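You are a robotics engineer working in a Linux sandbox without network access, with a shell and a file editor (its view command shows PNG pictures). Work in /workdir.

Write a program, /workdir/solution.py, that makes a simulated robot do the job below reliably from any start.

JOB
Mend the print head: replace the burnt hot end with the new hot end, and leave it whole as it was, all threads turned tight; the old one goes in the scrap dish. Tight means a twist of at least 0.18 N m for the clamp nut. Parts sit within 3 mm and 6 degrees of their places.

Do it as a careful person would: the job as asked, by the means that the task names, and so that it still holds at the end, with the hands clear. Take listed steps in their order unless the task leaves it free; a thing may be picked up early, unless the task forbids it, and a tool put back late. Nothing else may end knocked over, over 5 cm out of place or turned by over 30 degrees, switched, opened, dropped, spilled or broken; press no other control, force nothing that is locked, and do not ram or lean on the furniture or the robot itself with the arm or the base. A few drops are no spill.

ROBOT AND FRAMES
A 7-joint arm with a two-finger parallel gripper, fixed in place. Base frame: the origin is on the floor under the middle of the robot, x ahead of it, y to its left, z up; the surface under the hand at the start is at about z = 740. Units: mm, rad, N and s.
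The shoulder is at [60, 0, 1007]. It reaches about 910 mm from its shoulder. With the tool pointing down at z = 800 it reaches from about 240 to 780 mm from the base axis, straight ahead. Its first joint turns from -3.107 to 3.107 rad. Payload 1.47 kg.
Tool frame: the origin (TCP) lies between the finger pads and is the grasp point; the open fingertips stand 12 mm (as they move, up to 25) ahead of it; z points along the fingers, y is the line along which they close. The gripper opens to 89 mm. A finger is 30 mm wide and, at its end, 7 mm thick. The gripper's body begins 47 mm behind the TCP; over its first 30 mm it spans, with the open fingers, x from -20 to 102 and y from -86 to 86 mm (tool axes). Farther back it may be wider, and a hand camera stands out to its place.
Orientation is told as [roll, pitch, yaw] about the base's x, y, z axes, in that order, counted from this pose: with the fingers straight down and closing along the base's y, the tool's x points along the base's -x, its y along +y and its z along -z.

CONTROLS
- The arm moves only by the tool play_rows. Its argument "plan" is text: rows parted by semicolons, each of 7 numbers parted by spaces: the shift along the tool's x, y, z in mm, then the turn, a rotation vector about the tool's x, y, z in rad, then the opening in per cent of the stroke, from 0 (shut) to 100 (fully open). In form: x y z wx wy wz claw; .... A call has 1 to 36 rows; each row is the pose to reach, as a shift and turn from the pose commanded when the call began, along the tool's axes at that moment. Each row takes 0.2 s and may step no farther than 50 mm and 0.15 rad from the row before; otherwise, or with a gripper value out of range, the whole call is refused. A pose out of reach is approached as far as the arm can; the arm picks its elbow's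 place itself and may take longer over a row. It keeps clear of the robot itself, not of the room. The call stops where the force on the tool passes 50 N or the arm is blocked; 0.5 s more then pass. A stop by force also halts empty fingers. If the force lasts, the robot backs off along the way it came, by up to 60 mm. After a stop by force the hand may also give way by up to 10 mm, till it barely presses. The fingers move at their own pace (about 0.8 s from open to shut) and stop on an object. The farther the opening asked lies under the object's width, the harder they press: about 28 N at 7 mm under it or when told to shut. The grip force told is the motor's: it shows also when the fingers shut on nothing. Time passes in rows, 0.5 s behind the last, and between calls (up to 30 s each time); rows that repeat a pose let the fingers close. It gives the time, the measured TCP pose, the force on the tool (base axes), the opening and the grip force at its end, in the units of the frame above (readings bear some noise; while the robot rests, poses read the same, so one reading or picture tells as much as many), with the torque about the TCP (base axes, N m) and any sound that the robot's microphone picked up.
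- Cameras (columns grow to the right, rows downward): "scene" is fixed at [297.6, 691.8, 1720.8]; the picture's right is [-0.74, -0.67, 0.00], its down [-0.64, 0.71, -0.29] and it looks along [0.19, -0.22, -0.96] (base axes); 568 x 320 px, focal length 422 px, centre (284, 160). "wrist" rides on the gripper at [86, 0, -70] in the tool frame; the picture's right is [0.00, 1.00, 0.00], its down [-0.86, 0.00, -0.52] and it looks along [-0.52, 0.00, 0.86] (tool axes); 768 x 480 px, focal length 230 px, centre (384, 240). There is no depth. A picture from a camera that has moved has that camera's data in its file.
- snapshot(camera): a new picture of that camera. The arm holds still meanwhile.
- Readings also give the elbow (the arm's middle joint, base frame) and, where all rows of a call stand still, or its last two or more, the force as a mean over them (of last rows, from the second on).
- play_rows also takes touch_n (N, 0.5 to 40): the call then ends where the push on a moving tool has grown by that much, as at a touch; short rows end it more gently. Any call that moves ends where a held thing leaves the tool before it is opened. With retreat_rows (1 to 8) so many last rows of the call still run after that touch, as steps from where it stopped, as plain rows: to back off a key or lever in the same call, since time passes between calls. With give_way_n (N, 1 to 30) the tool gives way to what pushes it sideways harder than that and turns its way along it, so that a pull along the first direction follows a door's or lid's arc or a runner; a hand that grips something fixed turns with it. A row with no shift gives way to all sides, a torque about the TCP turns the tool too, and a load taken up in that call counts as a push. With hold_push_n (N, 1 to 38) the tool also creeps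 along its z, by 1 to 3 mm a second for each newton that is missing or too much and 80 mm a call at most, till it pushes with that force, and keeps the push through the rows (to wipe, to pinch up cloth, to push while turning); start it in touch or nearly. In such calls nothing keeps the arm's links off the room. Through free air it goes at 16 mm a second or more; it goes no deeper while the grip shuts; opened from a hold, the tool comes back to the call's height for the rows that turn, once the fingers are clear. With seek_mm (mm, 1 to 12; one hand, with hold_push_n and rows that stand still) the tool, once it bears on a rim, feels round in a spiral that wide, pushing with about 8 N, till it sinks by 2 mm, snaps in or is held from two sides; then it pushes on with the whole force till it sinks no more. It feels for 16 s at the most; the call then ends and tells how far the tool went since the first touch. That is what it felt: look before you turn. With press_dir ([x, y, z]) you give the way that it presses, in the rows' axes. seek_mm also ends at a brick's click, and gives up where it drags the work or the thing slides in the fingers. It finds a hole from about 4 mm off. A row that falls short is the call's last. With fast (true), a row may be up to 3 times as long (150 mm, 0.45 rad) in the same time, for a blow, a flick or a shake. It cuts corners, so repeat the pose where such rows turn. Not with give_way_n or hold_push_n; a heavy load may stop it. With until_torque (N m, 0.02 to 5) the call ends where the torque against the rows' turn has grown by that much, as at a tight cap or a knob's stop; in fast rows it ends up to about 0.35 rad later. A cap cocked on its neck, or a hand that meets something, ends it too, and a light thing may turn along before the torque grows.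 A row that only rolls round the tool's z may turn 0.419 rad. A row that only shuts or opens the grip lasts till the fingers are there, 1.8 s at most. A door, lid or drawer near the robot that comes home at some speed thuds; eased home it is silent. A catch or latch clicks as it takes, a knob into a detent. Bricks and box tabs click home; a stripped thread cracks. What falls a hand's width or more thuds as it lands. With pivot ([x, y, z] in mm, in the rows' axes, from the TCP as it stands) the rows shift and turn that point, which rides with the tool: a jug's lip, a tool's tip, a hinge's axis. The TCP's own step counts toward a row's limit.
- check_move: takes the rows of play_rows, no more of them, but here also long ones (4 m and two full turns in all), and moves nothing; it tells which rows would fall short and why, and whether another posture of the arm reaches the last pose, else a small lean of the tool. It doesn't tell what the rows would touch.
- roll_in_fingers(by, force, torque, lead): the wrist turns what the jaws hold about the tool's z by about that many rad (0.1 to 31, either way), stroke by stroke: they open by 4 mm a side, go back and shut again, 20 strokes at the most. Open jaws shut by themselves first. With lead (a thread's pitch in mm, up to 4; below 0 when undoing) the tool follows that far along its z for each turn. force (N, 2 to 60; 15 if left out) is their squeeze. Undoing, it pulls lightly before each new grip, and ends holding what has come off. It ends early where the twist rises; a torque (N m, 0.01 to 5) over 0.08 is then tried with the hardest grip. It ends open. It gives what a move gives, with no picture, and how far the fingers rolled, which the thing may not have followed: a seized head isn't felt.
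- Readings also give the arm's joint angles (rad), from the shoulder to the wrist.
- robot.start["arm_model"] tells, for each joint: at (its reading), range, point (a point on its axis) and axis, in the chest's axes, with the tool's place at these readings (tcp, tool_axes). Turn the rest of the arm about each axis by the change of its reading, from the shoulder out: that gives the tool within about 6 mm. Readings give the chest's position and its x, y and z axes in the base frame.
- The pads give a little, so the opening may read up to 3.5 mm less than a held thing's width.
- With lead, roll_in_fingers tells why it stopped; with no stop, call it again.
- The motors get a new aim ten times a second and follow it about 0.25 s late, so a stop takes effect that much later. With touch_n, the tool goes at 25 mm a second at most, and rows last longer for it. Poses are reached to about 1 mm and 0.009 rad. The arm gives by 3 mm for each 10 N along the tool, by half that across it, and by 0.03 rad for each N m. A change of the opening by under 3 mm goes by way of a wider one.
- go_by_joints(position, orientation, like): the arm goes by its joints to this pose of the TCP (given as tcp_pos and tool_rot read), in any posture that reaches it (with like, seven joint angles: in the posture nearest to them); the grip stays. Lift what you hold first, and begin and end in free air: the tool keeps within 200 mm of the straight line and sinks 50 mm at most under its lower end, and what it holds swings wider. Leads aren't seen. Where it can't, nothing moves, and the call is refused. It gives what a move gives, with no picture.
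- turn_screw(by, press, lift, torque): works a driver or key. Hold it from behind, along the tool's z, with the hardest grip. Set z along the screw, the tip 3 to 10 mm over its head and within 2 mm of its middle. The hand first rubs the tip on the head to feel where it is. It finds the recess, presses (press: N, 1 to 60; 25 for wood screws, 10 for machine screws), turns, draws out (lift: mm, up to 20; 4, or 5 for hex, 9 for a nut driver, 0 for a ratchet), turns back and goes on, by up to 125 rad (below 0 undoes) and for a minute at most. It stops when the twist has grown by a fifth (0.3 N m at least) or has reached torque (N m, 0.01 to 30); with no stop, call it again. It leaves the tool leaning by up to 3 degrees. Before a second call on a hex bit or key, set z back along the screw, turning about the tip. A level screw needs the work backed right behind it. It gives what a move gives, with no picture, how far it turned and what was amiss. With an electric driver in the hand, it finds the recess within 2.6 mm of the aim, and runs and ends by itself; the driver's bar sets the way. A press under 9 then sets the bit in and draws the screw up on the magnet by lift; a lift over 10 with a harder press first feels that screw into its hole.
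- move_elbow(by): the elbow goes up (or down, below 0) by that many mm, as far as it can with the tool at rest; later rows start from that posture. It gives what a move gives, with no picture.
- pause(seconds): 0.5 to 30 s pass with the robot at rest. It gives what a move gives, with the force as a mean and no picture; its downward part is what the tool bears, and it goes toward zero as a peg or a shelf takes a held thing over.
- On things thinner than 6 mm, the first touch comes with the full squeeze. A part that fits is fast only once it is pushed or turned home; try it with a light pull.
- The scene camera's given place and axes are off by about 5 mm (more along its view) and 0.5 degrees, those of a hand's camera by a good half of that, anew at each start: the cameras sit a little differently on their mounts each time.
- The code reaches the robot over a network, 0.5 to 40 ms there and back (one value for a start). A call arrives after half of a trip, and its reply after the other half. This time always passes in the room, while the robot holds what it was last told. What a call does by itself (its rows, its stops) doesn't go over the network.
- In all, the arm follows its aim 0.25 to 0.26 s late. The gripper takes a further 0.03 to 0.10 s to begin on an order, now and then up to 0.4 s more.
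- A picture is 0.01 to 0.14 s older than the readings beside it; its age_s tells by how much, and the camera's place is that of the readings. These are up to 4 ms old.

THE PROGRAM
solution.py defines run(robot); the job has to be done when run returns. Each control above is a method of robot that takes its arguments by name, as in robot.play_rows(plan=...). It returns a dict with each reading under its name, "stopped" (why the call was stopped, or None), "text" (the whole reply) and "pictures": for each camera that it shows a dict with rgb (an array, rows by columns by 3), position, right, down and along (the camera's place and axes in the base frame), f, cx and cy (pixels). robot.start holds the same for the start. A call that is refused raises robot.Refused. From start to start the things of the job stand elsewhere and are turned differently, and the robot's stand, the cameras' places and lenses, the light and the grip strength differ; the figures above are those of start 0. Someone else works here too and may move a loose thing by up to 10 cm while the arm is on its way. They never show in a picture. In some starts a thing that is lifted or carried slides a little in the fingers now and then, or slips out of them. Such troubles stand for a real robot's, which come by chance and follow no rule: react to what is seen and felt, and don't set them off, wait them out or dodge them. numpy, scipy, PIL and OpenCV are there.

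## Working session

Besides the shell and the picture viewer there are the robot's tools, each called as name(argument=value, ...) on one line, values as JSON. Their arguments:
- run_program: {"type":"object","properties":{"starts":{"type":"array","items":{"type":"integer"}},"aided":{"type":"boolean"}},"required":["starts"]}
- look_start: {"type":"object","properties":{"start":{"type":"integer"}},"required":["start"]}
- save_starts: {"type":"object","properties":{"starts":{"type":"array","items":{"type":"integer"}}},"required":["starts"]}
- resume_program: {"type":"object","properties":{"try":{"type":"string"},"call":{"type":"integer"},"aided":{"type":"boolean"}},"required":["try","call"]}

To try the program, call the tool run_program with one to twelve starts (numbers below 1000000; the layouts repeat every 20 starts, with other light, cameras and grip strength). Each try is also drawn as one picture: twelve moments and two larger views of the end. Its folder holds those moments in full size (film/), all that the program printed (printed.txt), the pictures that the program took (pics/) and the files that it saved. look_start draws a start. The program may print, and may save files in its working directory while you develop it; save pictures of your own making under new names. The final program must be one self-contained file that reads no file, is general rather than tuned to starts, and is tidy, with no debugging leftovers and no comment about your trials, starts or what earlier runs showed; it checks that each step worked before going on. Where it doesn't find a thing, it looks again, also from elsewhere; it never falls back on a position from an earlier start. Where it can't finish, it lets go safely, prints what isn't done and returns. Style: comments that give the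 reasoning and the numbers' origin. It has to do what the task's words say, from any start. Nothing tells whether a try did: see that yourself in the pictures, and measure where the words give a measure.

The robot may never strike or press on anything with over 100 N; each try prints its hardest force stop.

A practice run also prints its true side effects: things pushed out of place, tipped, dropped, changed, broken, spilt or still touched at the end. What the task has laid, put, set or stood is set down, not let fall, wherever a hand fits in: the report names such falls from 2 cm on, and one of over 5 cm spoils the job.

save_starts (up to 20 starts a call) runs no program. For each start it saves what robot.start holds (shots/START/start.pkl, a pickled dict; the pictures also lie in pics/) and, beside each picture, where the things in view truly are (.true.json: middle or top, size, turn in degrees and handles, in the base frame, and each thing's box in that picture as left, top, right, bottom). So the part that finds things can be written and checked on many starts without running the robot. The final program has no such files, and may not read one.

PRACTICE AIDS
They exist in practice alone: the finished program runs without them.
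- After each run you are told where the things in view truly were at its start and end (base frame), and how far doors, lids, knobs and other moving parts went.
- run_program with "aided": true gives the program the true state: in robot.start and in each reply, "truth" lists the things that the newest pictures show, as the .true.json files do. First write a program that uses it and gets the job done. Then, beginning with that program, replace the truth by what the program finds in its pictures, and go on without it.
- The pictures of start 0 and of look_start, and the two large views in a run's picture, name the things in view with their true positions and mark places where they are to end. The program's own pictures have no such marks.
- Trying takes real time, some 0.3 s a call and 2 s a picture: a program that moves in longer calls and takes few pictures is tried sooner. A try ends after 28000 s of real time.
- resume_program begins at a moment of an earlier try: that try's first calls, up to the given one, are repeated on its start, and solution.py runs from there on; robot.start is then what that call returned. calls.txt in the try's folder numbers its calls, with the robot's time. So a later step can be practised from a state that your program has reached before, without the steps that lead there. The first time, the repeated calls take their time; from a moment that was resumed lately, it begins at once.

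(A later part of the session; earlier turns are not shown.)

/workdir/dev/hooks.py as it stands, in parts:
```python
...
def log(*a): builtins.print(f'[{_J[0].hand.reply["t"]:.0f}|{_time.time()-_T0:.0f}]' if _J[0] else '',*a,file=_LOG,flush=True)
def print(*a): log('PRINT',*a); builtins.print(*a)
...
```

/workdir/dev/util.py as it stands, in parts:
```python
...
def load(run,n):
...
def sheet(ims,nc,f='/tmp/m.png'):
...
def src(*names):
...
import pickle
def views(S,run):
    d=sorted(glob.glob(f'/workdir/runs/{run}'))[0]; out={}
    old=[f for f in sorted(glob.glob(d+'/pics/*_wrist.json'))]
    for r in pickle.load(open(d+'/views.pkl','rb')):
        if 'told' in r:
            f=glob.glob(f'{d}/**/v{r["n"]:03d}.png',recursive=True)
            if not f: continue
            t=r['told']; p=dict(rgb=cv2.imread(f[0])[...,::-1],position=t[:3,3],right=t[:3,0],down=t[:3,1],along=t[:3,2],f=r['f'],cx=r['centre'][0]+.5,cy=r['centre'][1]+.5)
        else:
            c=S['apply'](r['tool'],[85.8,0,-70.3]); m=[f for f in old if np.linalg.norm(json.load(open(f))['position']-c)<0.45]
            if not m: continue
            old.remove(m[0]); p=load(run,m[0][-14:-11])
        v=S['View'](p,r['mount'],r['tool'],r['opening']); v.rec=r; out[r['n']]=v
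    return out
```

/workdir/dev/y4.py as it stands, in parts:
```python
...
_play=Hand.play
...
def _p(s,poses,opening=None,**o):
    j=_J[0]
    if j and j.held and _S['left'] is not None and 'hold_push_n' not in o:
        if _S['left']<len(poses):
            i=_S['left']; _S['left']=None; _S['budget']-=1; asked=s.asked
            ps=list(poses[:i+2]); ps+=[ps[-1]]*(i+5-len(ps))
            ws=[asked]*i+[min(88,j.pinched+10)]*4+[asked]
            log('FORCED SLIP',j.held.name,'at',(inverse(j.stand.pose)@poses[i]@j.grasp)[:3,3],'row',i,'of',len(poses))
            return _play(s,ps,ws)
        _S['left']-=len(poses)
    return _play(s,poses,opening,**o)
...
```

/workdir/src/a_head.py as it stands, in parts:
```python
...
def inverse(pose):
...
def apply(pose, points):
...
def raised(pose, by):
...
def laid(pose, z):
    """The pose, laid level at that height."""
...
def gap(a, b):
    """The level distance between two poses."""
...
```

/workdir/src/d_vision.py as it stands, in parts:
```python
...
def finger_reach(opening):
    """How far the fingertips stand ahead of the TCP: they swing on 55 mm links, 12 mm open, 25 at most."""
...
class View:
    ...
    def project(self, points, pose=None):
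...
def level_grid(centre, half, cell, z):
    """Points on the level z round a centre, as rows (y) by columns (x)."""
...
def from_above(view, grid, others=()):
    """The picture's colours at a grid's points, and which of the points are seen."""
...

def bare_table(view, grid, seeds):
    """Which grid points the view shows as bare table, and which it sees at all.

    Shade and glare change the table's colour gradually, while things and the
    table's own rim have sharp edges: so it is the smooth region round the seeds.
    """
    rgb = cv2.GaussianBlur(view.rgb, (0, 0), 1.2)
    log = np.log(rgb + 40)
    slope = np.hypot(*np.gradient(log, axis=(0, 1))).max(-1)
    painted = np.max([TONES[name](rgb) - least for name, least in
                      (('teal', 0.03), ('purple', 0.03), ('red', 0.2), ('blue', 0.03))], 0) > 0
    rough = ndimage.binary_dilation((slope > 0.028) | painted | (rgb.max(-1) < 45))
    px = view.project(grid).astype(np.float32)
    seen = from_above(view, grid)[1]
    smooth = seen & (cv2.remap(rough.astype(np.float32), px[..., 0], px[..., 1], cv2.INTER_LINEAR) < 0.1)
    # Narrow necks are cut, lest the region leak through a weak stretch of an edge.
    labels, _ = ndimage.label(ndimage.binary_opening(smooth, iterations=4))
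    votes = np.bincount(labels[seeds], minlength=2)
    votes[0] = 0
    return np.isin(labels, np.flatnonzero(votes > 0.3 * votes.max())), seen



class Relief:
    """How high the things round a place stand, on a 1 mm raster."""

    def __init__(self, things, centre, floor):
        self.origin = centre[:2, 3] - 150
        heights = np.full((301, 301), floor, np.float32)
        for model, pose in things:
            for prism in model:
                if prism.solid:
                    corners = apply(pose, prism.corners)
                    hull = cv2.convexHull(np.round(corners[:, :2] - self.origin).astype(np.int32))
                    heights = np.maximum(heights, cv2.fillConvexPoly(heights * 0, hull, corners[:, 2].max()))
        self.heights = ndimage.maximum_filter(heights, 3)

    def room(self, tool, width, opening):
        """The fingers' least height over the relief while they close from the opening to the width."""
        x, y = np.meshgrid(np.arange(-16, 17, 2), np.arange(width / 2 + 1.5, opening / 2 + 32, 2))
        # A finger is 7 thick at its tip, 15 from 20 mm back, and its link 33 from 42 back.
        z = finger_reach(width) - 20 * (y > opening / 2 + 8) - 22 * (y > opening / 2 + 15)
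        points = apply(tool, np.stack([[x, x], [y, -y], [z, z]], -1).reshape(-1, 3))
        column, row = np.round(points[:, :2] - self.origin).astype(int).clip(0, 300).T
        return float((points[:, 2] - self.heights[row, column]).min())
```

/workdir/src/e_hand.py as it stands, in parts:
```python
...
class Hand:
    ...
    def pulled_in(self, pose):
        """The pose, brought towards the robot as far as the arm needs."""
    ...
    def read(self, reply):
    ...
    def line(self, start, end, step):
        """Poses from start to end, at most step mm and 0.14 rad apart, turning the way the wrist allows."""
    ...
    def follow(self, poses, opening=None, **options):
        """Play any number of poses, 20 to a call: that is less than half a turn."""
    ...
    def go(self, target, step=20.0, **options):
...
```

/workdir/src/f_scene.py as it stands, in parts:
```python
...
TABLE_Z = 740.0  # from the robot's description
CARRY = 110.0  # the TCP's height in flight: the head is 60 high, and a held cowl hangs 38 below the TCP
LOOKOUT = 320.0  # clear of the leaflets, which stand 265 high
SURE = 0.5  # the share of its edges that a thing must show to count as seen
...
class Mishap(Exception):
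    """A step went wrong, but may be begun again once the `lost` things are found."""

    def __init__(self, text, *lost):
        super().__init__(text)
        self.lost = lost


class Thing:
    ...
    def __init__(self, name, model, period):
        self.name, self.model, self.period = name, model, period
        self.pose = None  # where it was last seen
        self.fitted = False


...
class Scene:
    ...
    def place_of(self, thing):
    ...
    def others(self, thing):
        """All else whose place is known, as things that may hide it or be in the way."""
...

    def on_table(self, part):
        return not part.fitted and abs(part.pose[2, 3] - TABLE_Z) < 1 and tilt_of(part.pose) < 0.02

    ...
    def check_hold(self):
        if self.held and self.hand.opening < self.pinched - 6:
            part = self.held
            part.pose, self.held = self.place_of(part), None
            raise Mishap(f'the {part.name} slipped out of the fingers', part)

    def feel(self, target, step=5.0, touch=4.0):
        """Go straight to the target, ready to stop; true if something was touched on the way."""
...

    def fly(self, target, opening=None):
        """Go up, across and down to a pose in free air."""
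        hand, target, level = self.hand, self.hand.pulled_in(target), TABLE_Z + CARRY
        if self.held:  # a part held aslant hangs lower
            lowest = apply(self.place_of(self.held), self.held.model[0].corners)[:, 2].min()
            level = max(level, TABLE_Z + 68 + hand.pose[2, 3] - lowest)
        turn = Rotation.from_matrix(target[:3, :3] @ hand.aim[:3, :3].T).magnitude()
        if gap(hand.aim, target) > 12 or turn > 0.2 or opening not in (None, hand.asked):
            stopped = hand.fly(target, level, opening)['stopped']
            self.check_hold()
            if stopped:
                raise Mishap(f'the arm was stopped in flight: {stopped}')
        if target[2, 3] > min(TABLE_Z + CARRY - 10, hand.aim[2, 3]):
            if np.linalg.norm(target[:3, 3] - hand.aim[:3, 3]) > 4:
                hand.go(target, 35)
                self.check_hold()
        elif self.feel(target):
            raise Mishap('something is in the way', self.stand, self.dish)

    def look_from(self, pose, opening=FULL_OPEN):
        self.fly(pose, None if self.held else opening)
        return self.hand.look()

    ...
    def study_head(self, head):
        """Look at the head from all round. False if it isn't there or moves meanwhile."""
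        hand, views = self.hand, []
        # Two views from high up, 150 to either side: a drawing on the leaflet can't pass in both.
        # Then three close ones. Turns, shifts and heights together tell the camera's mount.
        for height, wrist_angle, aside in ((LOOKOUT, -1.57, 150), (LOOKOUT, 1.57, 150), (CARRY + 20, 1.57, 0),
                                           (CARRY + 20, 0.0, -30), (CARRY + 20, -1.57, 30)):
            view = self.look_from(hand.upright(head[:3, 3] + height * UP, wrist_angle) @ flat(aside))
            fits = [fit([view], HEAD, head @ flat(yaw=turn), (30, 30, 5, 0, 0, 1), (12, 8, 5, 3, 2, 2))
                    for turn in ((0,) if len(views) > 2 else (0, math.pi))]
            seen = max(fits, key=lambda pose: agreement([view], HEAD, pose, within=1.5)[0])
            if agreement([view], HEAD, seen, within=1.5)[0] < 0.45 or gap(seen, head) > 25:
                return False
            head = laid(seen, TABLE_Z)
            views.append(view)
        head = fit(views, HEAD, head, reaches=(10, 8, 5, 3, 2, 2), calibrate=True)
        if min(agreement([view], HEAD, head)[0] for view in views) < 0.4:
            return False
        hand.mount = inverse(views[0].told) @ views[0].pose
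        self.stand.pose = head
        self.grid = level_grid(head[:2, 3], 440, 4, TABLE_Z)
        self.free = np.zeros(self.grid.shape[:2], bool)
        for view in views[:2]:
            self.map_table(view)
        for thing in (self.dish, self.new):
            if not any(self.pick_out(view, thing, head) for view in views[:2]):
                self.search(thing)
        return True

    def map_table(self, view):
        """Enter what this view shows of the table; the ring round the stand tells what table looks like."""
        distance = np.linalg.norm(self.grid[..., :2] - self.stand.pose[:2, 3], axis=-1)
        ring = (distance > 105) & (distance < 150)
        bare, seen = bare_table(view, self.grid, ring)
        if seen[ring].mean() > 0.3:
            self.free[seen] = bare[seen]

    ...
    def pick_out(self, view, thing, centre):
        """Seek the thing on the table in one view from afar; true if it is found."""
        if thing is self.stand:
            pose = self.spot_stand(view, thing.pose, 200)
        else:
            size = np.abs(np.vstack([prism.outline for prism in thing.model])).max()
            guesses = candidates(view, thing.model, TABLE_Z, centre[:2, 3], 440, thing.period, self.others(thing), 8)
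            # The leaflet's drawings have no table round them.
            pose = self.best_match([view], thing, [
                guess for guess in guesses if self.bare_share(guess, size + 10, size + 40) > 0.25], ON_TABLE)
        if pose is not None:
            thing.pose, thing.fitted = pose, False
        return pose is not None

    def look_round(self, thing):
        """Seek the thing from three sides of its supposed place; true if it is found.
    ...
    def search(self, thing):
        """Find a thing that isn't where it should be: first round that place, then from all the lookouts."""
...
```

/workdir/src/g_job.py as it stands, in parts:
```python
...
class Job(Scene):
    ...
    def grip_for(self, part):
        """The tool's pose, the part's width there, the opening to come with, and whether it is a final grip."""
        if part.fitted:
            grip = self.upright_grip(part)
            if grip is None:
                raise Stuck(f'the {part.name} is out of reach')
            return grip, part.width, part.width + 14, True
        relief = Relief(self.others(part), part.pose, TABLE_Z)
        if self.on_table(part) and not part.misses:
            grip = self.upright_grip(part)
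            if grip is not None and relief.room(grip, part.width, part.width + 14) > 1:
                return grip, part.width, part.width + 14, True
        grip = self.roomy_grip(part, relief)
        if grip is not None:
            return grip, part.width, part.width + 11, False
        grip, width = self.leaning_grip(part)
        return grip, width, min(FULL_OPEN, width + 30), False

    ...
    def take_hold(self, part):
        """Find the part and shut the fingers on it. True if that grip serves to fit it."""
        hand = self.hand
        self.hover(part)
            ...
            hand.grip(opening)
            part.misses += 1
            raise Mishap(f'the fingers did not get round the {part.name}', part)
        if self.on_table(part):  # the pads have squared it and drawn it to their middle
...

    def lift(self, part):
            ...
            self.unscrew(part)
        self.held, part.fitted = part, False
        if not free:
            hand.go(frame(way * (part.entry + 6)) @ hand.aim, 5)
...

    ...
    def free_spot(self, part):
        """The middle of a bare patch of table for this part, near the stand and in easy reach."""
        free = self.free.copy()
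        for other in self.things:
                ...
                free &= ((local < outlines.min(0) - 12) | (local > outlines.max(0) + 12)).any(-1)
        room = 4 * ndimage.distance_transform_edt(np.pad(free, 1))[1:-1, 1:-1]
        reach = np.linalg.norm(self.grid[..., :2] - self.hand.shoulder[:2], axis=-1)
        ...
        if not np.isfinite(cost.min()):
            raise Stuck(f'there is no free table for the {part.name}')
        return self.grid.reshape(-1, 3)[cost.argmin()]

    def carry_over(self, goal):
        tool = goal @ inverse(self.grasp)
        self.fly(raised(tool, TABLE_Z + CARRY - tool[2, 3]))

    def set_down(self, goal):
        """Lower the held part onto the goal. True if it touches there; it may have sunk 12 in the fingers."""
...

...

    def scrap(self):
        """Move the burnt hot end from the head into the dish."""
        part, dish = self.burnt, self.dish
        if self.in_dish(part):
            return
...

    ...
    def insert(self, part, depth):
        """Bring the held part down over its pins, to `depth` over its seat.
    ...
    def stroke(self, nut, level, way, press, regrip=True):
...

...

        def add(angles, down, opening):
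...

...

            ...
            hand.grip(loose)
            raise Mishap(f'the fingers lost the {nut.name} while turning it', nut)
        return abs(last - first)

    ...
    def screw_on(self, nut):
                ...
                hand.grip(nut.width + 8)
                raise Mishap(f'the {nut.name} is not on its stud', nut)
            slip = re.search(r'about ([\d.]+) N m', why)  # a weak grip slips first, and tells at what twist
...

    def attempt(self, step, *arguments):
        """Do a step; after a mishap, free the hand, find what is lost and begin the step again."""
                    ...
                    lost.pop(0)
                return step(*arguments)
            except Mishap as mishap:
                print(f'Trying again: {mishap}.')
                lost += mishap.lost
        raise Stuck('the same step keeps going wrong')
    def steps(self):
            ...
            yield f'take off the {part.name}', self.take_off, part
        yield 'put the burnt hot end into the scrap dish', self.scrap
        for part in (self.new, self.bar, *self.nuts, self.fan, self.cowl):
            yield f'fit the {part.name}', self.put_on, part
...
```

```bash
cd /workdir && grep -nE "FORCED|Trying|look_round .* (True|False)|PRINT" runs/019_start48/log.txt | cut -c1-150 | sed -n '16,40p'; echo; grep -E "best_match" runs/019_start4[48]/log.txt | cut -c6-200 | grep -E "bar|burnt" | head -20
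```

```text
85:[397|386] FORCED SLIP burnt hot end at [143.23 135.9   77.8 ] row 9 of 13
86:[400|390] Trying again: the burnt hot end slipped out of the fingers.
89:[410|475]   -> look_round burnt hot end False fitted False [ 729.22 -115.89  816.6 ] y166.6 t0.2 stand [701.95 104.35 740.  ] y-126.3 t0.0
93:[460|608]   -> look_round burnt hot end True fitted False [751.28 -86.46 751.92] y174.8 t20.8 stand [702.09 104.06 740.  ] y-126.7 t0.0
100:[505|636] FORCED SLIP new hot end at [ 0.05  0.02 69.21] row 1 of 10
101:[507|637] Trying again: the new hot end slipped out of the fingers.
104:[518|708]   -> look_round new hot end True fitted True [701.9  105.08 758.  ] y-126.4 t0.0 stand [701.9  105.08 740.  ] y-126.4 t0.0
121:[586|764] FORCED SLIP clamp bar at [ 0.34 -0.09 75.77] row 1 of 6
122:[588|766] Trying again: the clamp bar slipped out of the fingers.
128:[599|791]   -> look_round clamp bar True fitted False [747.72 104.95 744.27] y-126.7 t1.6 stand [702.08 105.12 740.  ] y-126.4 t0.0
131:[617|802] Trying again: something is in the way.
136:[628|814]   -> look_round stand True fitted False [702.04 104.98 740.  ] y-126.4 t0.0 stand [702.04 104.98 740.  ] y-126.4 t0.0
142:[640|828]   -> look_round scrap dish True fitted False [ 731.96 -103.89  740.  ] y76.5 t0.0 stand [702.04 104.67 740.  ] y-126.2 t0.0
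145:[650|834] Trying again: something is in the way.
150:[662|848]   -> look_round stand True fitted False [702.15 105.06 740.  ] y-126.4 t0.0 stand [702.15 105.06 740.  ] y-126.4 t0.0
156:[674|865]   -> look_round scrap dish True fitted False [ 731.97 -103.77  740.  ] y76.7 t0.0 stand [702.01 104.69 740.  ] y-126.2 t0.0
160:[685|874] Trying again: something is in the way.
165:[697|887]   -> look_round stand True fitted False [702.15 105.11 740.  ] y-126.4 t0.0 stand [702.15 105.11 740.  ] y-126.4 t0.0
171:[709|901]   -> look_round scrap dish True fitted False [ 732.12 -103.95  740.  ] y76.4 t0.0 stand [701.8 104.6 740. ] y-126.2 t0.0
174:[719|906] Trying again: something is in the way.
179:[731|918]   -> look_round stand True fitted False [702.04 105.02 740.  ] y-126.4 t0.0 stand [702.04 105.02 740.  ] y-126.4 t0.0
185:[743|930]   -> look_round scrap dish True fitted False [ 732.08 -103.72  740.  ] y76.4 t0.0 stand [701.91 104.84 740.  ] y-126.1 t0.0
188:[752|935] Trying again: something is in the way.
193:[764|947]   -> look_round stand True fitted False [702.12 105.05 740.  ] y-126.4 t0.0 stand [702.12 105.05 740.  ] y-126.4 t0.0
199:[776|959]   -> look_round scrap dish True fitted False [ 732.52 -104.04  740.  ] y76.6 t0.0 stand [701.99 104.75 740.  ] y-126.4 t0.0

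019_start44/log.txt:[435|451]   -> best_match clamp bar [495.48 342.86 746.47] y-144.5 t3.4 (0.8464566929133859, 254) TRUE [462.06 393.48 772.01] y-56.0 t0
019_start44/log.txt:[468|480]   -> best_match clamp bar [427.33 442.36 746.58] y-145.5 t7.0 (0.7508532423208191, 293) TRUE [462.59 392.22 772.06] y-56.0 t0
019_start44/log.txt:[501|515]   -> best_match clamp bar [461.9  392.95 771.98] y-55.7 t1.1 (0.8136272545090181, 499) TRUE [462.11 393.11 772.  ] y-56.0 t0
019_start44/log.txt:[556|647]   -> best_match burnt hot end [462.81 392.79 758.64] y-56.4 t1.8 (0.7344913151364765, 403) TRUE [463.21 392.79 758.  ] y-56.0 t0
019_start44/log.txt:[728|884]   -> best_match clamp bar [296.01 616.83 740.05] y-31.9 t1.8 (0.9738955823293173, 498) TRUE [295.84 616.81 740.  ] y-32.0 t0
019_start44/log.txt:[769|922]   -> best_match clamp bar [417.05 394.   743.8 ] y-56.1 t1.0 (0.8754716981132076, 265) TRUE [462.95 393.13 772.  ] y-56.0 t0
019_start44/log.txt:[801|951]   -> best_match clamp bar [496.68 342.   746.11] y-145.7 t4.7 (0.7931034482758621, 290) TRUE [462.63 392.53 772.03] y-55.0 t0
019_start48/log.txt:[353|355]   -> best_match clamp bar [702.08 105.09 771.76] y-126.4 t0.1 (0.8622047244094488, 508) TRUE [700.99 105.02 772.  ] y-126.0 t0
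019_start48/log.txt:[410|475]   -> best_match burnt hot end None  TRUE [751.84 -70.03 755.  ] y-5.0 t159
019_start48/log.txt:[444|495]   -> best_match burnt hot end [ 753.35 -169.71  740.  ] y-103.8 t0.0 (0.7115384615384616, 52) TRUE [751.87 -70.04 755.  ] y-5.0 t159
019_start48/log.txt:[460|608]   -> best_match burnt hot end [751.28 -86.46 751.92] y174.8 t20.8 (0.6799007444168734, 403) TRUE [752.53 -67.64 755.45] y-5.0 t159
019_start48/log.txt:[599|791]   -> best_match clamp bar [747.72 104.95 744.27] y-126.7 t1.6 (0.9227799227799228, 259) TRUE [700.07 102.79 791.  ] y-127.0 t0
```

```bash
cd /workdir && grep -hE "best_match" runs/019_start4[1235]/log.txt | cut -c1-200 | grep -E "nut|cowl" | head -30; python3 - <<'E'
import sys; sys.path.insert(0,'dev')
from util import *
import pickle
V=pickle.load(open('runs/019_start45/views.pkl','rb'))
print([ (v['n'],v['ctx'][-1]) for v in V if v['ctx'] and v['ctx'][-1][0]=='look_round'][:16])
print([t for t in V[-1]['truth'] if 'nut' in t['name']][:2])
E
```

```text
[50|57]   -> best_match cowl [410.   111.79 739.78] y-122.8 t0.3 (0.8513513513513513, 444) TRUE [410.   112.13 740.  ] y-123.0 t0
[197|210]   -> best_match first nut [594.56 -91.14 740.12] y0.2 t1.9 (0.9666666666666667, 150) TRUE [595.   -91.77 740.  ] y-48.0 t0
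[300|301]   -> best_match second nut [519.51 173.64 740.62] y0.1 t3.8 (0.7333333333333333, 150) TRUE [520.53 173.03 740.02] y-8.0 t0
[632|784]   -> best_match first nut None  TRUE [566.03  50.02 786.  ] y-87.0 t90
[647|793]   -> best_match first nut None  TRUE [566.03  50.02 786.  ] y-87.0 t90
[654|799]   -> best_match first nut None  TRUE [566.03  50.02 786.  ] y-87.0 t90
[662|805]   -> best_match first nut None  TRUE [566.03  50.02 786.  ] y-87.0 t90
[668|810]   -> best_match first nut None  TRUE [566.03  50.02 786.  ] y-87.0 t90
[673|815]   -> best_match first nut None  TRUE [566.03  50.02 786.  ] y-87.0 t90
[680|820]   -> best_match first nut [684.76 -75.46 740.  ] y-0.0 t0.0 (0.5405405405405406, 37) TRUE [566.  50. 786.] y-87.0 t90
[692|846]   -> best_match first nut None  TRUE [566.  50. 786.] y-87.0 t90
[56|64]   -> best_match cowl [347.38 -59.86 739.73] y-99.7 t1.1 (0.8918918918918919, 444) TRUE [347.61 -59.08 740.  ] y-100.0 t180
[254|269]   -> best_match first nut [508.85  54.31 735.33] y0.3 t1.5 (0.78, 150) TRUE [509.15  54.09 740.  ] y54.0 t180
[294|301]   -> best_match first nut [505.14  49.82 735.48] y0.2 t2.4 (0.8066666666666666, 150) TRUE [505.71  49.99 740.01] y94.0 t180
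[420|421]   -> best_match second nut [ 593.76 -117.54  785.54] y0.2 t1.4 (0.92, 150) TRUE [ 593.87 -117.11  786.  ] y47.0 t0
[51|59]   -> best_match cowl None  TRUE [613.06  62.02 772.  ] y-97.0 t42
[67|67]   -> best_match cowl None  TRUE [613.06  62.02 772.  ] y-97.0 t42
[74|73]   -> best_match cowl [607.36  61.71 740.  ] y-96.6 t0.0 (0.5909090909090909, 88) TRUE [613.  62. 772.] y-97.0 t42
[86|114]   -> best_match cowl [625.4   61.02 769.75] y-96.7 t33.1 (0.5989159891598916, 369) TRUE [624.39  60.74 775.4 ] y-97.0 t42
[117|143]   -> best_match cowl None  TRUE [635.39  56.74 774.4 ] y-98.0 t37
[132|151]   -> best_match cowl [603.33  49.67 740.  ] y-98.0 t0.0 (0.6309523809523809, 84) TRUE [624.  58. 771.] y-98.0 t37
[144|165]   -> best_match cowl [606.75  51.57 725.64] y-97.8 t5.0 (0.6111111111111112, 216) TRUE [625.77  57.52 771.08] y-98.0 t37
[179|192]   -> best_match cowl [636.26  58.22 758.  ] y-97.5 t0.6 (0.8537735849056604, 424) TRUE [636.2   58.03 758.  ] y-98.0 t0
[337|333]   -> best_match first nut [550.75 206.55 740.31] y0.3 t1.8 (1.0, 150) TRUE [550.9 206.2 740. ] y-15.0 t0
[438|433]   -> best_match second nut [703.72 -75.75 735.24] y0.2 t2.4 (0.7866666666666666, 150) TRUE [703.74 -76.14 740.01] y-81.0 t180
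[477|469]   -> best_match second nut [688.6  -89.51 735.21] y0.2 t0.3 (0.7866666666666666, 150) TRUE [687.97 -90.03 740.  ] y-81.0 t180
[520|515]   -> best_match second nut [688.12 -91.18 735.27] y0.3 t0.1 (0.7866666666666666, 150) TRUE [688.   -90.99 740.  ] y-80.0 t180
[564|570]   -> best_match second nut [687.92 -89.83 735.48] y0.3 t1.2 (0.78, 150) 
[956|1042]   -> best_match first nut [612.92 180.45 741.9 ] y0.1 t28.9 (0.8333333333333334, 150) 
[1002|1085]   -> best_match first nut [552.39 206.   735.66] y0.3 t1.1 (0.7666666666666667, 150) 
[(23, ('look_round', 'cowl')), (25, ('look_round', 'cowl')), (27, ('look_round', 'cowl')), (38, ('look_round', 'cowl')), (40, ('look_round', 'cowl')), (42, ('look_round', 'cowl')), (54, ('look_round', 'fan')), (56, ('look_round', 'fan')), (58, ('look_round', 'fan')), (79, ('look_round', 'first nut')), (81, ('look_round', 'first nut')), (83, ('look_round', 'first nut')), (105, ('look_round', 'second nut')), (107, ('look_round', 'second nut')), (109, ('look_round', 'second nut')), (125, ('look_round', 'second nut'))]
[]
```

```bash
cd /workdir && python3 - <<'E'
import re,glob
for d in sorted(glob.glob('runs/019_*')):
    L=open(d+'/log.txt').read().split('\n'); out=[]
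    for i,l in enumerate(L):
        m=re.search(r'FORCED SLIP (.*) at \[(.*)\]',l)
        if m:
            t='?'
            for k in L[i:i+12]:
                n=re.search(r'best_match '+m[1]+r'.*TRUE \[(.*)\] y.* t(\d+)',k)
                if n: t=n[2]+'@%d'%(float(n[1].split()[2])-740); break
            xyz=[round(float(v)) for v in m[2].split()]
            out.append(f'{m[1].split()[-1] if "hot" not in m[1] else "hot"}{xyz}:{t}')
    print(d[-2:],' '.join(out))
E
python3 - <<'E'
import sys; sys.path.insert(0,'/workdir/dev')
from util import *
S=src(); ims=[]
def crop(v,p,box=45,s=4):
    c=v.project(np.array(p,float)).astype(int); lo=(c-box).clip(0)
    return cv2.resize(v.rgb[lo[1]:lo[1]+2*box,lo[0]:lo[0]+2*box,::-1].astype(np.uint8),None,fx=s,fy=s,interpolation=cv2.INTER_CUBIC)
V=views(S,'019_start45'); 
for n in (105,107,109): ims.append(crop(V[n],[519.5,360.5,747],28,5))
V=views(S,'019_start41'); ns=[n for n,v in V.items() if ('look_round','first nut') in v.rec['ctx']][3:6]
for n in ns: ims.append(crop(V[n],[566,50,793],35,4))
V=views(S,'019_start42'); ns=[n for n,v in V.items() if ('look_round','cowl') in v.rec['ctx']][:3]
for n in ns: ims.append(crop(V[n],[347,-59,761],140,1))
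sheet(ims,3)
E
```

```text
41 cowl[-13, -153, 72]:0@0 fan[149, 33, 84]:0@0 nut[45, 116, 77]:0@0 nut[-128, -96, 73]:0@0 bar[168, -90, 85]:0@0 hot[-14, 47, 77]:0@18 hot[0, 0, 48]:0@18 bar[70, -33, 85]:11@10 nut[-44, 0, 57]:?
42 cowl[32, -153, 72]:180@0 fan[13, -61, 84]:18@8 nut[-92, -83, 81]:180@0 nut[54, -19, 82]:0@46 bar[-68, -8, 85]:22@27 hot[-46, 124, 77]:180@0 hot[-205, -82, 76]:?
43 cowl[-10, -39, 71]:42@32 fan[-146, -27, 84]:0@0 nut[-136, -103, 73]:0@0 nut[140, 71, 71]:180@0 bar[-23, -30, 84]:? hot[110, -14, 77]:? hot[0, 0, 65]:? bar[0, 0, 84]:? nut[-67, -26, 82]:?
44 cowl[0, 0, 60]:0@19 fan[109, -118, 84]:0@0 nut[-44, 0, 67]:0@46 nut[162, -82, 82]:0@0 bar[1, 0, 56]:0@32 hot[0, 0, 78]:0@18 hot[12, -67, 78]:12@14 bar[0, 0, 53]:0@32
45 cowl[3, -76, 72]:180@0 fan[14, -206, 74]:0@0 nut[117, -160, 82]:0@0 nut[-74, -196, 72]:180@0
46 cowl[12, -77, 72]:180@0 fan[0, 0, 84]:0@40 nut[-145, -56, 63]:0@0 nut[-4, 113, 83]:0@0 bar[150, -28, 84]:9@9 hot[49, 45, 78]:?
47 cowl[6, -153, 72]:0@0 fan[1, 91, 84]:0@0 nut[25, -23, 82]:0@40 nut[-55, 115, 82]:0@0 bar[-1, 0, 57]:0@32 hot[18, 1, 77]:0@18 hot[0, 0, 69]:0@18 bar[0, 0, 53]:0@32 nut[-44, 0, 74]:0@46 nut[44, 0, 67]:0@46 fan[-6, 121, 84]:0@0 cowl[0, 0, 48]:0@18
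48 cowl[143, -10, 72]:172@9 fan[25, -121, 84]:0@0 nut[-54, -114, 77]:0@0 nut[62, -178, 82]:0@0 bar[0, 0, 57]:0@32 hot[143, 136, 78]:159@15 hot[0, 0, 69]:0@18 bar[0, 0, 76]:0@51
```

View /tmp/m.png

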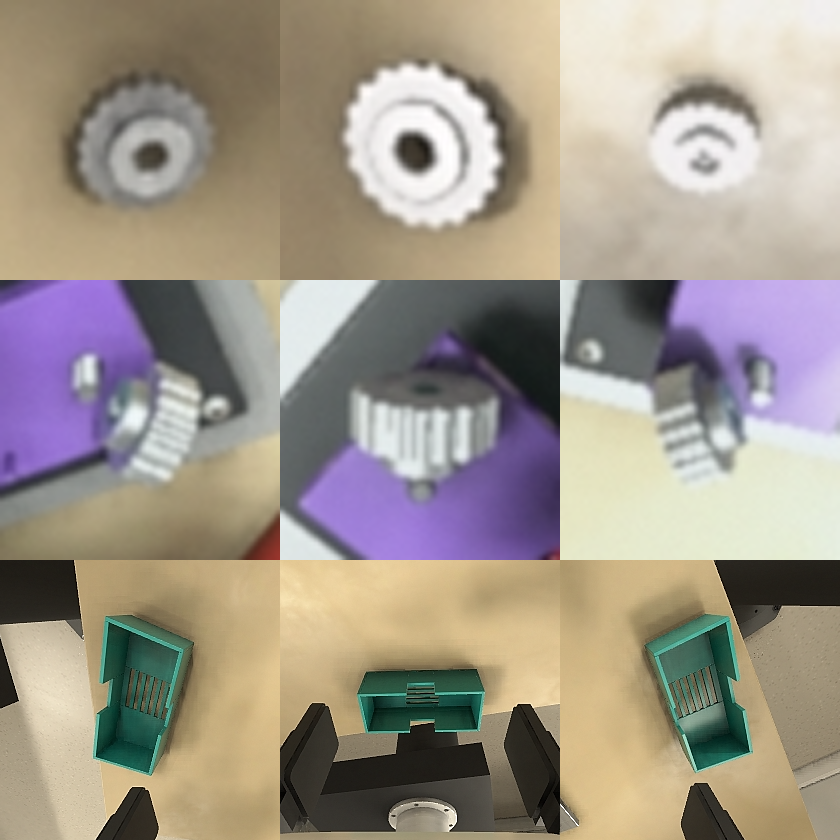

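```bash
cd /workdir && grep -lE "left the tool" runs/*/log.txt runs/*/printed.txt 2>/dev/null | tr '\n' ' '; echo; for r in 019_start45 018_start22 018_start24 018_start26; do echo == $r; grep -m1 -B4 -A2 -E "slipped|left the tool" runs/$r/log.txt | cut -c1-220; done; sed -n '17,22p' runs/019_start45/calls.txt | cut -c1-200
```

```text
runs/014_start5/log.txt runs/018_start26/log.txt runs/019_start42/log.txt runs/019_start45/log.txt runs/014_start5/printed.txt 
== 019_start45
[30|29]   pic16 cowl [720.14 237.39 758.  ] y-86.4 t0.0 d[-0.06 -0.23  0.  ] ag 0.83/148  TRUE [720. 237. 758.] y-86.0 t0
[34|31]   -> take_hold cowl True tool [719.7 237.2 796.3] y94.0 t179.7 grasp [ 0.18  0.87 38.3 ] o 55.7
[34|33]    KEYS {'heard': 'pop'}
[34|33]    #20 play_rows {} [720.9, 236.5, 838.6] F [-0.9, -0.2, -0.6] o 44.1 q7 -1.316 heard: pop
[37|33] Trying again: the cowl slipped out of the fingers.
[37|33] #20 look_round cowl
[37|33]    #21 play_rows {} [720.9, 236.4, 839.2] F [-1.3, 0.0, 0.2] o 44.1 q7 -1.314 stopped in row 1: the held thing left the tool; the commanded pose is now the measured one
== 018_start22
[27|50] #13 take_off cowl
[34|58]   pic16 stand [602.15 -73.9  740.  ] y-99.0 t0.0 d[-0.01 -0.03] ag 0.98/205  TRUE [602.  -74.  739.5] y-99.0 t0 
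[34|58]   pic16 cowl [602.13 -73.88 758.  ] y-99.0 t0.0 d[-0.02 -0.02] ag 0.99/148  TRUE [602. -74. 758.] y-99.0 t0 
[38|71]    #20 play_rows {} [603.2, -75.9, 838.4] F [-0.1, -0.4, 0.4] T -0.01 o 43.7 q7 -1.422 heard: pop
[42|72] PRINT Trying again: the cowl slipped out of the fingers.
[42|72] #21 take_off cowl
[44|78]   pic24 cowl [606.44 -78.67 740.  ] y-98.3 t0.0 d[2.47 3.35] ag 0.60/110  TRUE [602. -74. 759.] y-98.0 t0 
== 018_start24
[22|47] #13 take_off cowl
[29|57]   pic16 stand [462.73 392.9  740.  ] y-55.9 t0.0 d[0.3  0.01] ag 0.96/204  TRUE [463.  393.  739.5] y-56.0 t0 
[29|57]   pic16 cowl [462.86 392.76 758.  ] y-55.9 t0.0 d[0.19 0.03] ag 1.00/148  TRUE [463. 393. 758.] y-56.0 t0 
[33|70]    #20 play_rows {} [463.6, 392.4, 837.9] F [-0.3, -0.1, 0.4] T -0.03 o 44.1 q7 -1.381 heard: pop
[37|71] PRINT Trying again: the cowl slipped out of the fingers.
[37|71] #21 take_off cowl
[40|77]   pic24 cowl [461.4  391.53 740.  ] y-58.7 t0.0 d[-1.08 -2.15] ag 0.23/109 REJECTED TRUE [463. 393. 759.] y-55.0 t0 
== 018_start26
[239|459] #91 take_off clamp bar
[243|466]   pic94 stand [572.82  46.11 740.  ] y-64.5 t0.0 d[ 0.03 -0.41] ag 0.97/200  TRUE [573.   46.  739.5] y-65.0 t0 
[243|466]   pic94 clamp bar [572.75  46.03 772.  ] y-64.2 t0.0 d[ 0.04 -0.1 ] ag 0.91/170  TRUE [573.  46. 772.] y-64.0 t0 
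[248|472] #98 park clamp bar
[248|475]    #99 play_rows {} [622.9, 162.4, 850.5] F [-0.8, 2.6, -0.9] T 0.02 o 33.3 q7 -1.765 stopped in row 7: the held thing left the tool; the commanded pose is now the measured one
[251|476] PRINT Trying again: the clamp bar slipped out of the fingers.
[251|476] #100 take_off clamp bar
17 31.3 s play_rows
18 33.2 s play_rows
19 34.3 s play_rows
20 36.7 s play_rows
21 37.4 s play_rows
22 40.1 s play_rows
```

```bash
cd /workdir && cp -r src /tmp/src_019 && python3 - <<'E'
p='src/d_vision.py'; s=open(p).read()
i=s.index('\n\n\nclass Relief:'); 
s=s[:i].rstrip('\n')+'''


class Relief:
    """How high things stand at a grid's points, each made wider by `margin` cells."""

    def __init__(self, things, grid, margin, floor=0.0):
        self.origin, self.cell = grid[0, 0, :2], grid[0, 1, 0] - grid[0, 0, 0]
        heights = (grid[..., 2] + floor).astype(np.float32)
        for model, pose in things:
            for prism in model:
                if prism.solid:
                    corners = apply(pose, prism.corners)
                    patch = cv2.fillConvexPoly(heights * 0, cv2.convexHull(self.cells(corners)), 1)
                    heights = np.maximum(heights, patch * np.float32(corners[:, 2].max()))
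        self.heights = ndimage.maximum_filter(heights, 2 * margin + 1)

    def cells(self, points):
        return np.round((points[:, :2] - self.origin) / self.cell).astype(np.int32)

    def clearance(self, points):
        """The least height of these points over the relief."""
        column, row = self.cells(points).clip(0, len(self.heights) - 1).T
        return float((points[:, 2] - self.heights[row, column]).min())

    def room(self, tool, width, opening):
        """The fingers' clearance while they close from the opening to the width."""
        x, y = np.meshgrid(np.arange(-16, 17, 2), np.arange(width / 2 + 1.5, opening / 2 + 32, 2))
        # A finger is 7 thick at its tip, 15 from 20 mm back, and its link 33 from 42 back.
        z = finger_reach(width) - 20 * (y > opening / 2 + 8) - 22 * (y > opening / 2 + 15)
        return self.clearance(apply(tool, np.stack([[x, x], [y, -y], [z, z]], -1).reshape(-1, 3)))
'''
s=s.replace('def bare_table(view, grid, seeds):','def bare_table(view, grid, seeds, others):').replace('seen = from_above(view, grid)[1]','seen = from_above(view, grid, others)[1]')
open(p,'w').write(s)

p='src/f_scene.py'; s=open(p).read()
s=s.replace('''CARRY = 110.0  # the TCP's height in flight: the head is 60 high, and a held cowl hangs 38 below the TCP
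''','''FLIGHT = 110.0  # the empty hand's height in flight: the head is 60 high, and the fingertips hang 25 below
CARRY = 34.0  # a carried part's height over bare table: it clears the dish, wherever that has been put
''')
a=s.index('    def fly(self, target, opening=None):'); b=s.index('    def look_from(')
s=s[:a]+'''    def low_path(self, target):
        """Poses that take the held part to above the target, 8 over all that is in its way and no higher.

        So a part that slips falls too little to tumble or to roll off.
        """
        hand, part = self.hand, self.held
        # What is neither table nor a known thing may be one of the spare pillars, 34 high.
        unknown = ~(self.free | self.footprints(part, 20))
        relief = Relief(self.others(part), self.grid, 4, np.where(unknown, 40, CARRY - 8))
        x, y = np.meshgrid(*np.linspace(*part.bounds, 9).T)
        underside = apply(self.grasp, np.stack([x, y, 0 * x], -1).reshape(-1, 3))
        path = [hand.aim, *hand.line(hand.aim, target, 15)]
        least = [pose[2, 3] + 8 - relief.clearance(apply(pose, underside)) for pose in path]
        least[0], least[-1] = max(least[0], hand.aim[2, 3]), max(least[-1], target[2, 3])
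        rows = np.arange(len(path))
        # The arm cuts corners: so each height holds a row longer either way, and then slopes by 12 a row.
        levels = (least - 12 * np.maximum(np.abs(rows[:, None] - rows) - 1, 0)).max(1)
        path = [hand.pulled_in(raised(pose, level - pose[2, 3])) for pose, level in zip(path, levels)]
        return hand.line(hand.aim, path[0], 15) + path + path[-1:]

    def fly(self, target, opening=None):
        """Go up, across and down to a pose in free air."""
        hand, target = self.hand, self.hand.pulled_in(target)
        turn = Rotation.from_matrix(target[:3, :3] @ hand.aim[:3, :3].T).magnitude()
        if gap(hand.aim, target) > 12 or turn > 0.2 or opening not in (None, hand.asked):
            reply = hand.follow(self.low_path(target)) if self.held else hand.fly(target, TABLE_Z + FLIGHT, opening)
            self.check_hold()
            if reply['stopped']:
                raise Mishap(f'the arm was stopped in flight: {reply["stopped"]}')
        if np.linalg.norm(target[:3, 3] - hand.aim[:3, 3]) < 1.5:
            return
        if target[2, 3] > min(TABLE_Z + FLIGHT - 10, hand.aim[2, 3]):
            hand.go(target, 35)
            self.check_hold()
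        elif self.feel(target):
            raise Mishap('something is in the way', self.stand, self.dish)

'''+s[b:]
s=s.replace('''        self.name, self.model, self.period = name, model, period
''','''        self.name, self.model, self.period = name, model, period
        outlines = np.vstack([prism.outline for prism in model])
        self.bounds = np.array([outlines.min(0), outlines.max(0)])
''')
s=s.replace('''    def on_table(self, part):''','''    def footprint(self, thing, margin):
        """Which points of the map lie under the thing, or within a margin of it."""
        local = apply(inverse(laid(self.place_of(thing), TABLE_Z)), self.grid)[..., :2]
        return ((local > thing.bounds[0] - margin) & (local < thing.bounds[1] + margin)).all(-1)

    def footprints(self, but, margin):
        return np.any([self.footprint(thing, margin) for thing in self.things if thing is not but], 0)

    def on_table(self, part):''')
s=s.replace('(CARRY + 20, 1.57, 0)','(130, 1.57, 0)').replace('(CARRY + 20, 0.0, -30), (CARRY + 20, -1.57, 30)','(130, 0.0, -30), (130, -1.57, 30)')
s=s.replace('bare_table(view, self.grid, ring)','bare_table(view, self.grid, ring, self.others(None))')
s=s.replace("size = np.abs(np.vstack([prism.outline for prism in thing.model])).max()","size = np.abs(thing.bounds).max()")
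s=s.replace("slipped out of the fingers', part)","slipped out of the fingers')")
s=s.replace('''"""A step went wrong, but may be begun again once the `lost` things are found."""''','''"""A step went wrong, but may be begun again once its part and the `lost` things are found."""''')
open(p,'w').write(s)

p='src/g_job.py'; s=open(p).read()
s=s.replace("Relief(self.others(part), part.pose, TABLE_Z)","Relief(self.others(part), level_grid(part.pose[:2, 3], 150, 1, TABLE_Z), 1)")
s=s.replace("the {part.name}', part)","the {part.name}')").replace("turning it', nut)","turning it')").replace("its stud', nut)","its stud')")
a=s.index('        free = self.free.copy()'); b=s.index('        room = 4 * ndimage')
s=s[:a]+'        free = self.free & ~self.footprints(part, 12)\n'+s[b:]
s=s.replace('''        self.held, part.fitted = part, False
        if not free:''','''        if free:
            self.free |= self.footprint(part, 20)
        self.held, part.fitted = part, False
        if not free:''')
a=s.index('    def carry_over('); b=s.index('    def set_down(')
s=s[:a]+'''    def carry_over(self, goal):
        self.fly(raised(goal @ inverse(self.grasp), CARRY))

'''+s[b:]
s=s.replace('''    def scrap(self):
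        """Move the burnt hot end from the head into the dish."""
        part, dish = self.burnt, self.dish
''','''    def scrap(self, part):
        """Move the burnt hot end from the head into the dish."""
        dish = self.dish
''').replace("self.scrap\n","self.scrap, self.burnt\n")
s=s.replace("lost += mishap.lost","lost = list(dict.fromkeys([*lost, *mishap.lost, *parts]))").replace("def attempt(self, step, *arguments)","def attempt(self, step, *parts)").replace("return step(*arguments)","return step(*parts)")
open(p,'w').write(s)
p='dev/y4.py'; s=open(p).read()
s=s.replace("            return _play(s,ps,ws)\n","            r=_play(s,ps,ws); r['stopped']=r['stopped'] or 'forced'; return r\n")
open(p,'w').write(s)
E
grep -n "CARRY\|FLIGHT" src/*.py | cut -c1-150
cat > dev/r1.py <<'E'
# offline: rerun the matching of look_round on saved views
import sys,time,pickle,glob; sys.path.insert(0,'/workdir/dev')
from util import *
from multiprocessing import Pool
cv2.setNumThreads(1)
S=src(); N={'stand':'print head stand','cowl':'fan cowl','fan':'cooling fan','first nut':'clamp nut','second nut':'clamp nut'}
class R: start=pickle.load(open('/workdir/shots/0/start.pkl','rb'))
def cases(pat):
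    out=[]
    for d in sorted(glob.glob('/workdir/runs/'+pat)):
        V=pickle.load(open(d+'/views.pkl','rb')); L=[v for v in V if v['ctx'] and v['ctx'][-1][0]=='look_round']; seen=set()
        for i in range(0,len(L)-2,3):
            name=L[i]['ctx'][-1][1]
            if name in('stand','scrap dish'): continue
            c=L[i]['places'][name][:3,3]
            T=[t for v in L[i:i+3] for t in v['truth'] if t['name']==N.get(name,name) and 'centre' in t]
            T=[t for t in T if not any(k!=name and N.get(k)==N.get(name,1) and np.linalg.norm(np.array(t['centre'][:2])-p[:2,3])<5 for k,p in L[i]['places'].items())]
            t=min(T,key=lambda t:np.linalg.norm(np.array(t['centre'][:2])-c[:2])) if T else None
            key=(name,None if t is None else (tuple(np.round(np.array(t['centre'])/25)),t['tilt']))
            if key in seen: continue
            seen.add(key); out.append((d.split('/')[-1],[v['n'] for v in L[i:i+3]],name,t))
    return out
def scene(rec):
    j=S['Job'](R)
    for t in j.things: t.pose=rec['places'][t.name]; t.fitted=t.name in rec['fitted']
    return j
def one(c):
    run,ns,name,t=c; V=views(S,run); vs=[V[n] for n in ns]; j=scene(vs[0].rec); th=[x for x in j.things if x.name==name][0]
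    it=iter(vs); j.look_from=lambda *a: next(it); t0=time.time(); ok=j.look_round(th); dt=time.time()-t0
    p=j.place_of(th); mid=S['apply'](p,[*th.bounds.mean(0),max(q.top for q in th.model)/2]); tilt=math.degrees(math.acos(np.clip(p[2,2],-1,1)))
    e=np.linalg.norm(mid-t['centre']) if t else -1; a=S['agreement'](vs,th.model,p,j.others(th))
    bad=not ok or e>3 or (t and abs(tilt-t['tilt'])>7)
    return bad,f'{run} {ns[0]} {name}: {ok} fitted {th.fitted} z{mid[2]-740:.0f} t{tilt:.0f} ag{a[0]:.2f}/{a[1]} err {e:.1f} true {t and (t["centre"][2]-740,t["tilt"])} {dt:.0f}s',dt
if __name__=='__main__':
    C=[c for pat in sys.argv[1].split(',') for c in cases(pat) if len(sys.argv)<3 or sys.argv[2] in c[2]]
    with Pool(8) as P: r=P.map(one,C,1)
    for bad,l,dt in r:
        if bad: print(l)
    print(len(r),'cases',sum(x[0] or 0 for x in r),'bad; time',np.mean([x[2] for x in r]),max(x[2] for x in r))
E
nproc; time OMP_NUM_THREADS=1 OPENBLAS_NUM_THREADS=1 python3 dev/r1.py '019_*'
```

```text
src/f_scene.py:5:FLIGHT = 110.0  # the empty hand's height in flight: the head is 60 high, and the fingertips hang 25 below
src/f_scene.py:6:CARRY = 34.0  # a carried part's height over bare table: it clears the dish, wherever that has been put
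src/f_scene.py:124:        relief = Relief(self.others(part), self.grid, 4, np.where(unknown, 40, CARRY - 8))
src/f_scene.py:141:            reply = hand.follow(self.low_path(target)) if self.held else hand.fly(target, TABLE_Z + FLIGHT, opening)
src/f_scene.py:147:        if target[2, 3] > min(TABLE_Z + FLIGHT - 10, hand.aim[2, 3]):
src/g_job.py:171:        self.fly(raised(goal @ inverse(self.grasp), CARRY))
2
Still running in the background as job /tmp/bash_jobs.1000/14d5cbf82a70 (pid 4378).
```

```bash
cat /tmp/bash_jobs.1000/14d5cbf82a70/{stdout,stderr,rc} 2>&1 | tail -30; ps aux | grep r1.py | head -3; free -m
```

```text
src/f_scene.py:5:FLIGHT = 110.0  # the empty hand's height in flight: the head is 60 high, and the fingertips hang 25 below
src/f_scene.py:6:CARRY = 34.0  # a carried part's height over bare table: it clears the dish, wherever that has been put
src/f_scene.py:124:        relief = Relief(self.others(part), self.grid, 4, np.where(unknown, 40, CARRY - 8))
src/f_scene.py:141:            reply = hand.follow(self.low_path(target)) if self.held else hand.fly(target, TABLE_Z + FLIGHT, opening)
src/f_scene.py:147:        if target[2, 3] > min(TABLE_Z + FLIGHT - 10, hand.aim[2, 3]):
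src/g_job.py:171:        self.fly(raised(goal @ inverse(self.grasp), CARRY))
2
cat: /tmp/bash_jobs.1000/14d5cbf82a70/rc: No such file or directory
               total        used        free      shared  buff/cache   available
Mem:            3991        3558         482          13         148         433
Swap:              0           0           0
```

```bash
pkill -f dev/r1.py; cd /workdir && python3 - <<'E'
p='dev/util.py'; s=open(p).read()
s=s.replace("def views(S,run):","def views(S,run,only=None):").replace("        if 'told' in r:\n","        if only and r['n'] not in only: continue\n        if 'told' in r:\n")
open(p,'w').write(s)
p='dev/r1.py'; s=open(p).read()
s=s.replace("V=views(S,run);","V=views(S,run,ns);").replace("Pool(8)","Pool(2)")
open(p,'w').write(s)
E
cat > /tmp/prof.py <<'E'
import sys; sys.path.insert(0,'/workdir/dev')
from r1 import *
import cProfile,pstats
C=cases('019_start41'); print([(c[1][0],c[2]) for c in C])
c=[c for c in C if 'hot' in c[2]][0]
cProfile.run('print(one(c))','/tmp/prof'); pstats.Stats('/tmp/prof').sort_stats('cumtime').print_stats(16)
E
OMP_NUM_THREADS=1 python3 /tmp/prof.py | cut -c1-160 | grep -v '^$'
```

```text
[(23, 'cowl'), (38, 'fan'), (64, 'first nut'), (90, 'second nut'), (105, 'clamp bar'), (119, 'burnt hot end'), (163, 'new hot end'), (192, 'clamp bar'), (247, '
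(False, '019_start41 119 burnt hot end: True fitted False z26 t1 ag0.73/397 err 1.3 true (25.0, 0) 49s', 48.998165130615234)
Mon Dec 21 21:30:19 2026    /tmp/prof
         1891314 function calls (1891270 primitive calls) in 49.097 seconds
   Ordered by: cumulative time
   List reduced from 362 to 16 due to restriction <16>
   ncalls  tottime  percall  cumtime  percall filename:lineno(function)
        1    0.000    0.000   49.097   49.097 {built-in method builtins.exec}
        1    0.000    0.000   49.097   49.097 <string>:1(<module>)
        1    0.001    0.001   49.097   49.097 /workdir/dev/r1.py:27(one)
        1    0.002    0.002   48.998   48.998 /workdir/src/f_scene.py:292(look_round)
       15    1.702    0.113   40.780    2.719 /workdir/src/d_vision.py:169(candidates)
     1920   35.109    0.018   35.109    0.018 {filter2D}
        1    0.001    0.001    8.007    8.007 /workdir/src/f_scene.py:263(best_match)
      696    0.585    0.001    7.705    0.011 /workdir/src/d_vision.py:62(match_edges)
     2820    0.385    0.000    7.418    0.003 /workdir/src/d_vision.py:44(sees)
       33    0.102    0.003    7.065    0.214 /workdir/src/d_vision.py:115(fit)
    93735    4.151    0.000    6.066    0.000 /workdir/src/b_models.py:71(hides)
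   229000    2.228    0.000    2.228    0.000 {method 'reduce' of 'numpy.ufunc' objects}
       15    0.001    0.000    1.974    0.132 /workdir/src/d_vision.py:161(from_above)
       35    0.004    0.000    1.172    0.033 /workdir/src/d_vision.py:102(agreement)
    95831    0.095    0.000    1.020    0.000 {method 'max' of 'numpy.ndarray' objects}
```

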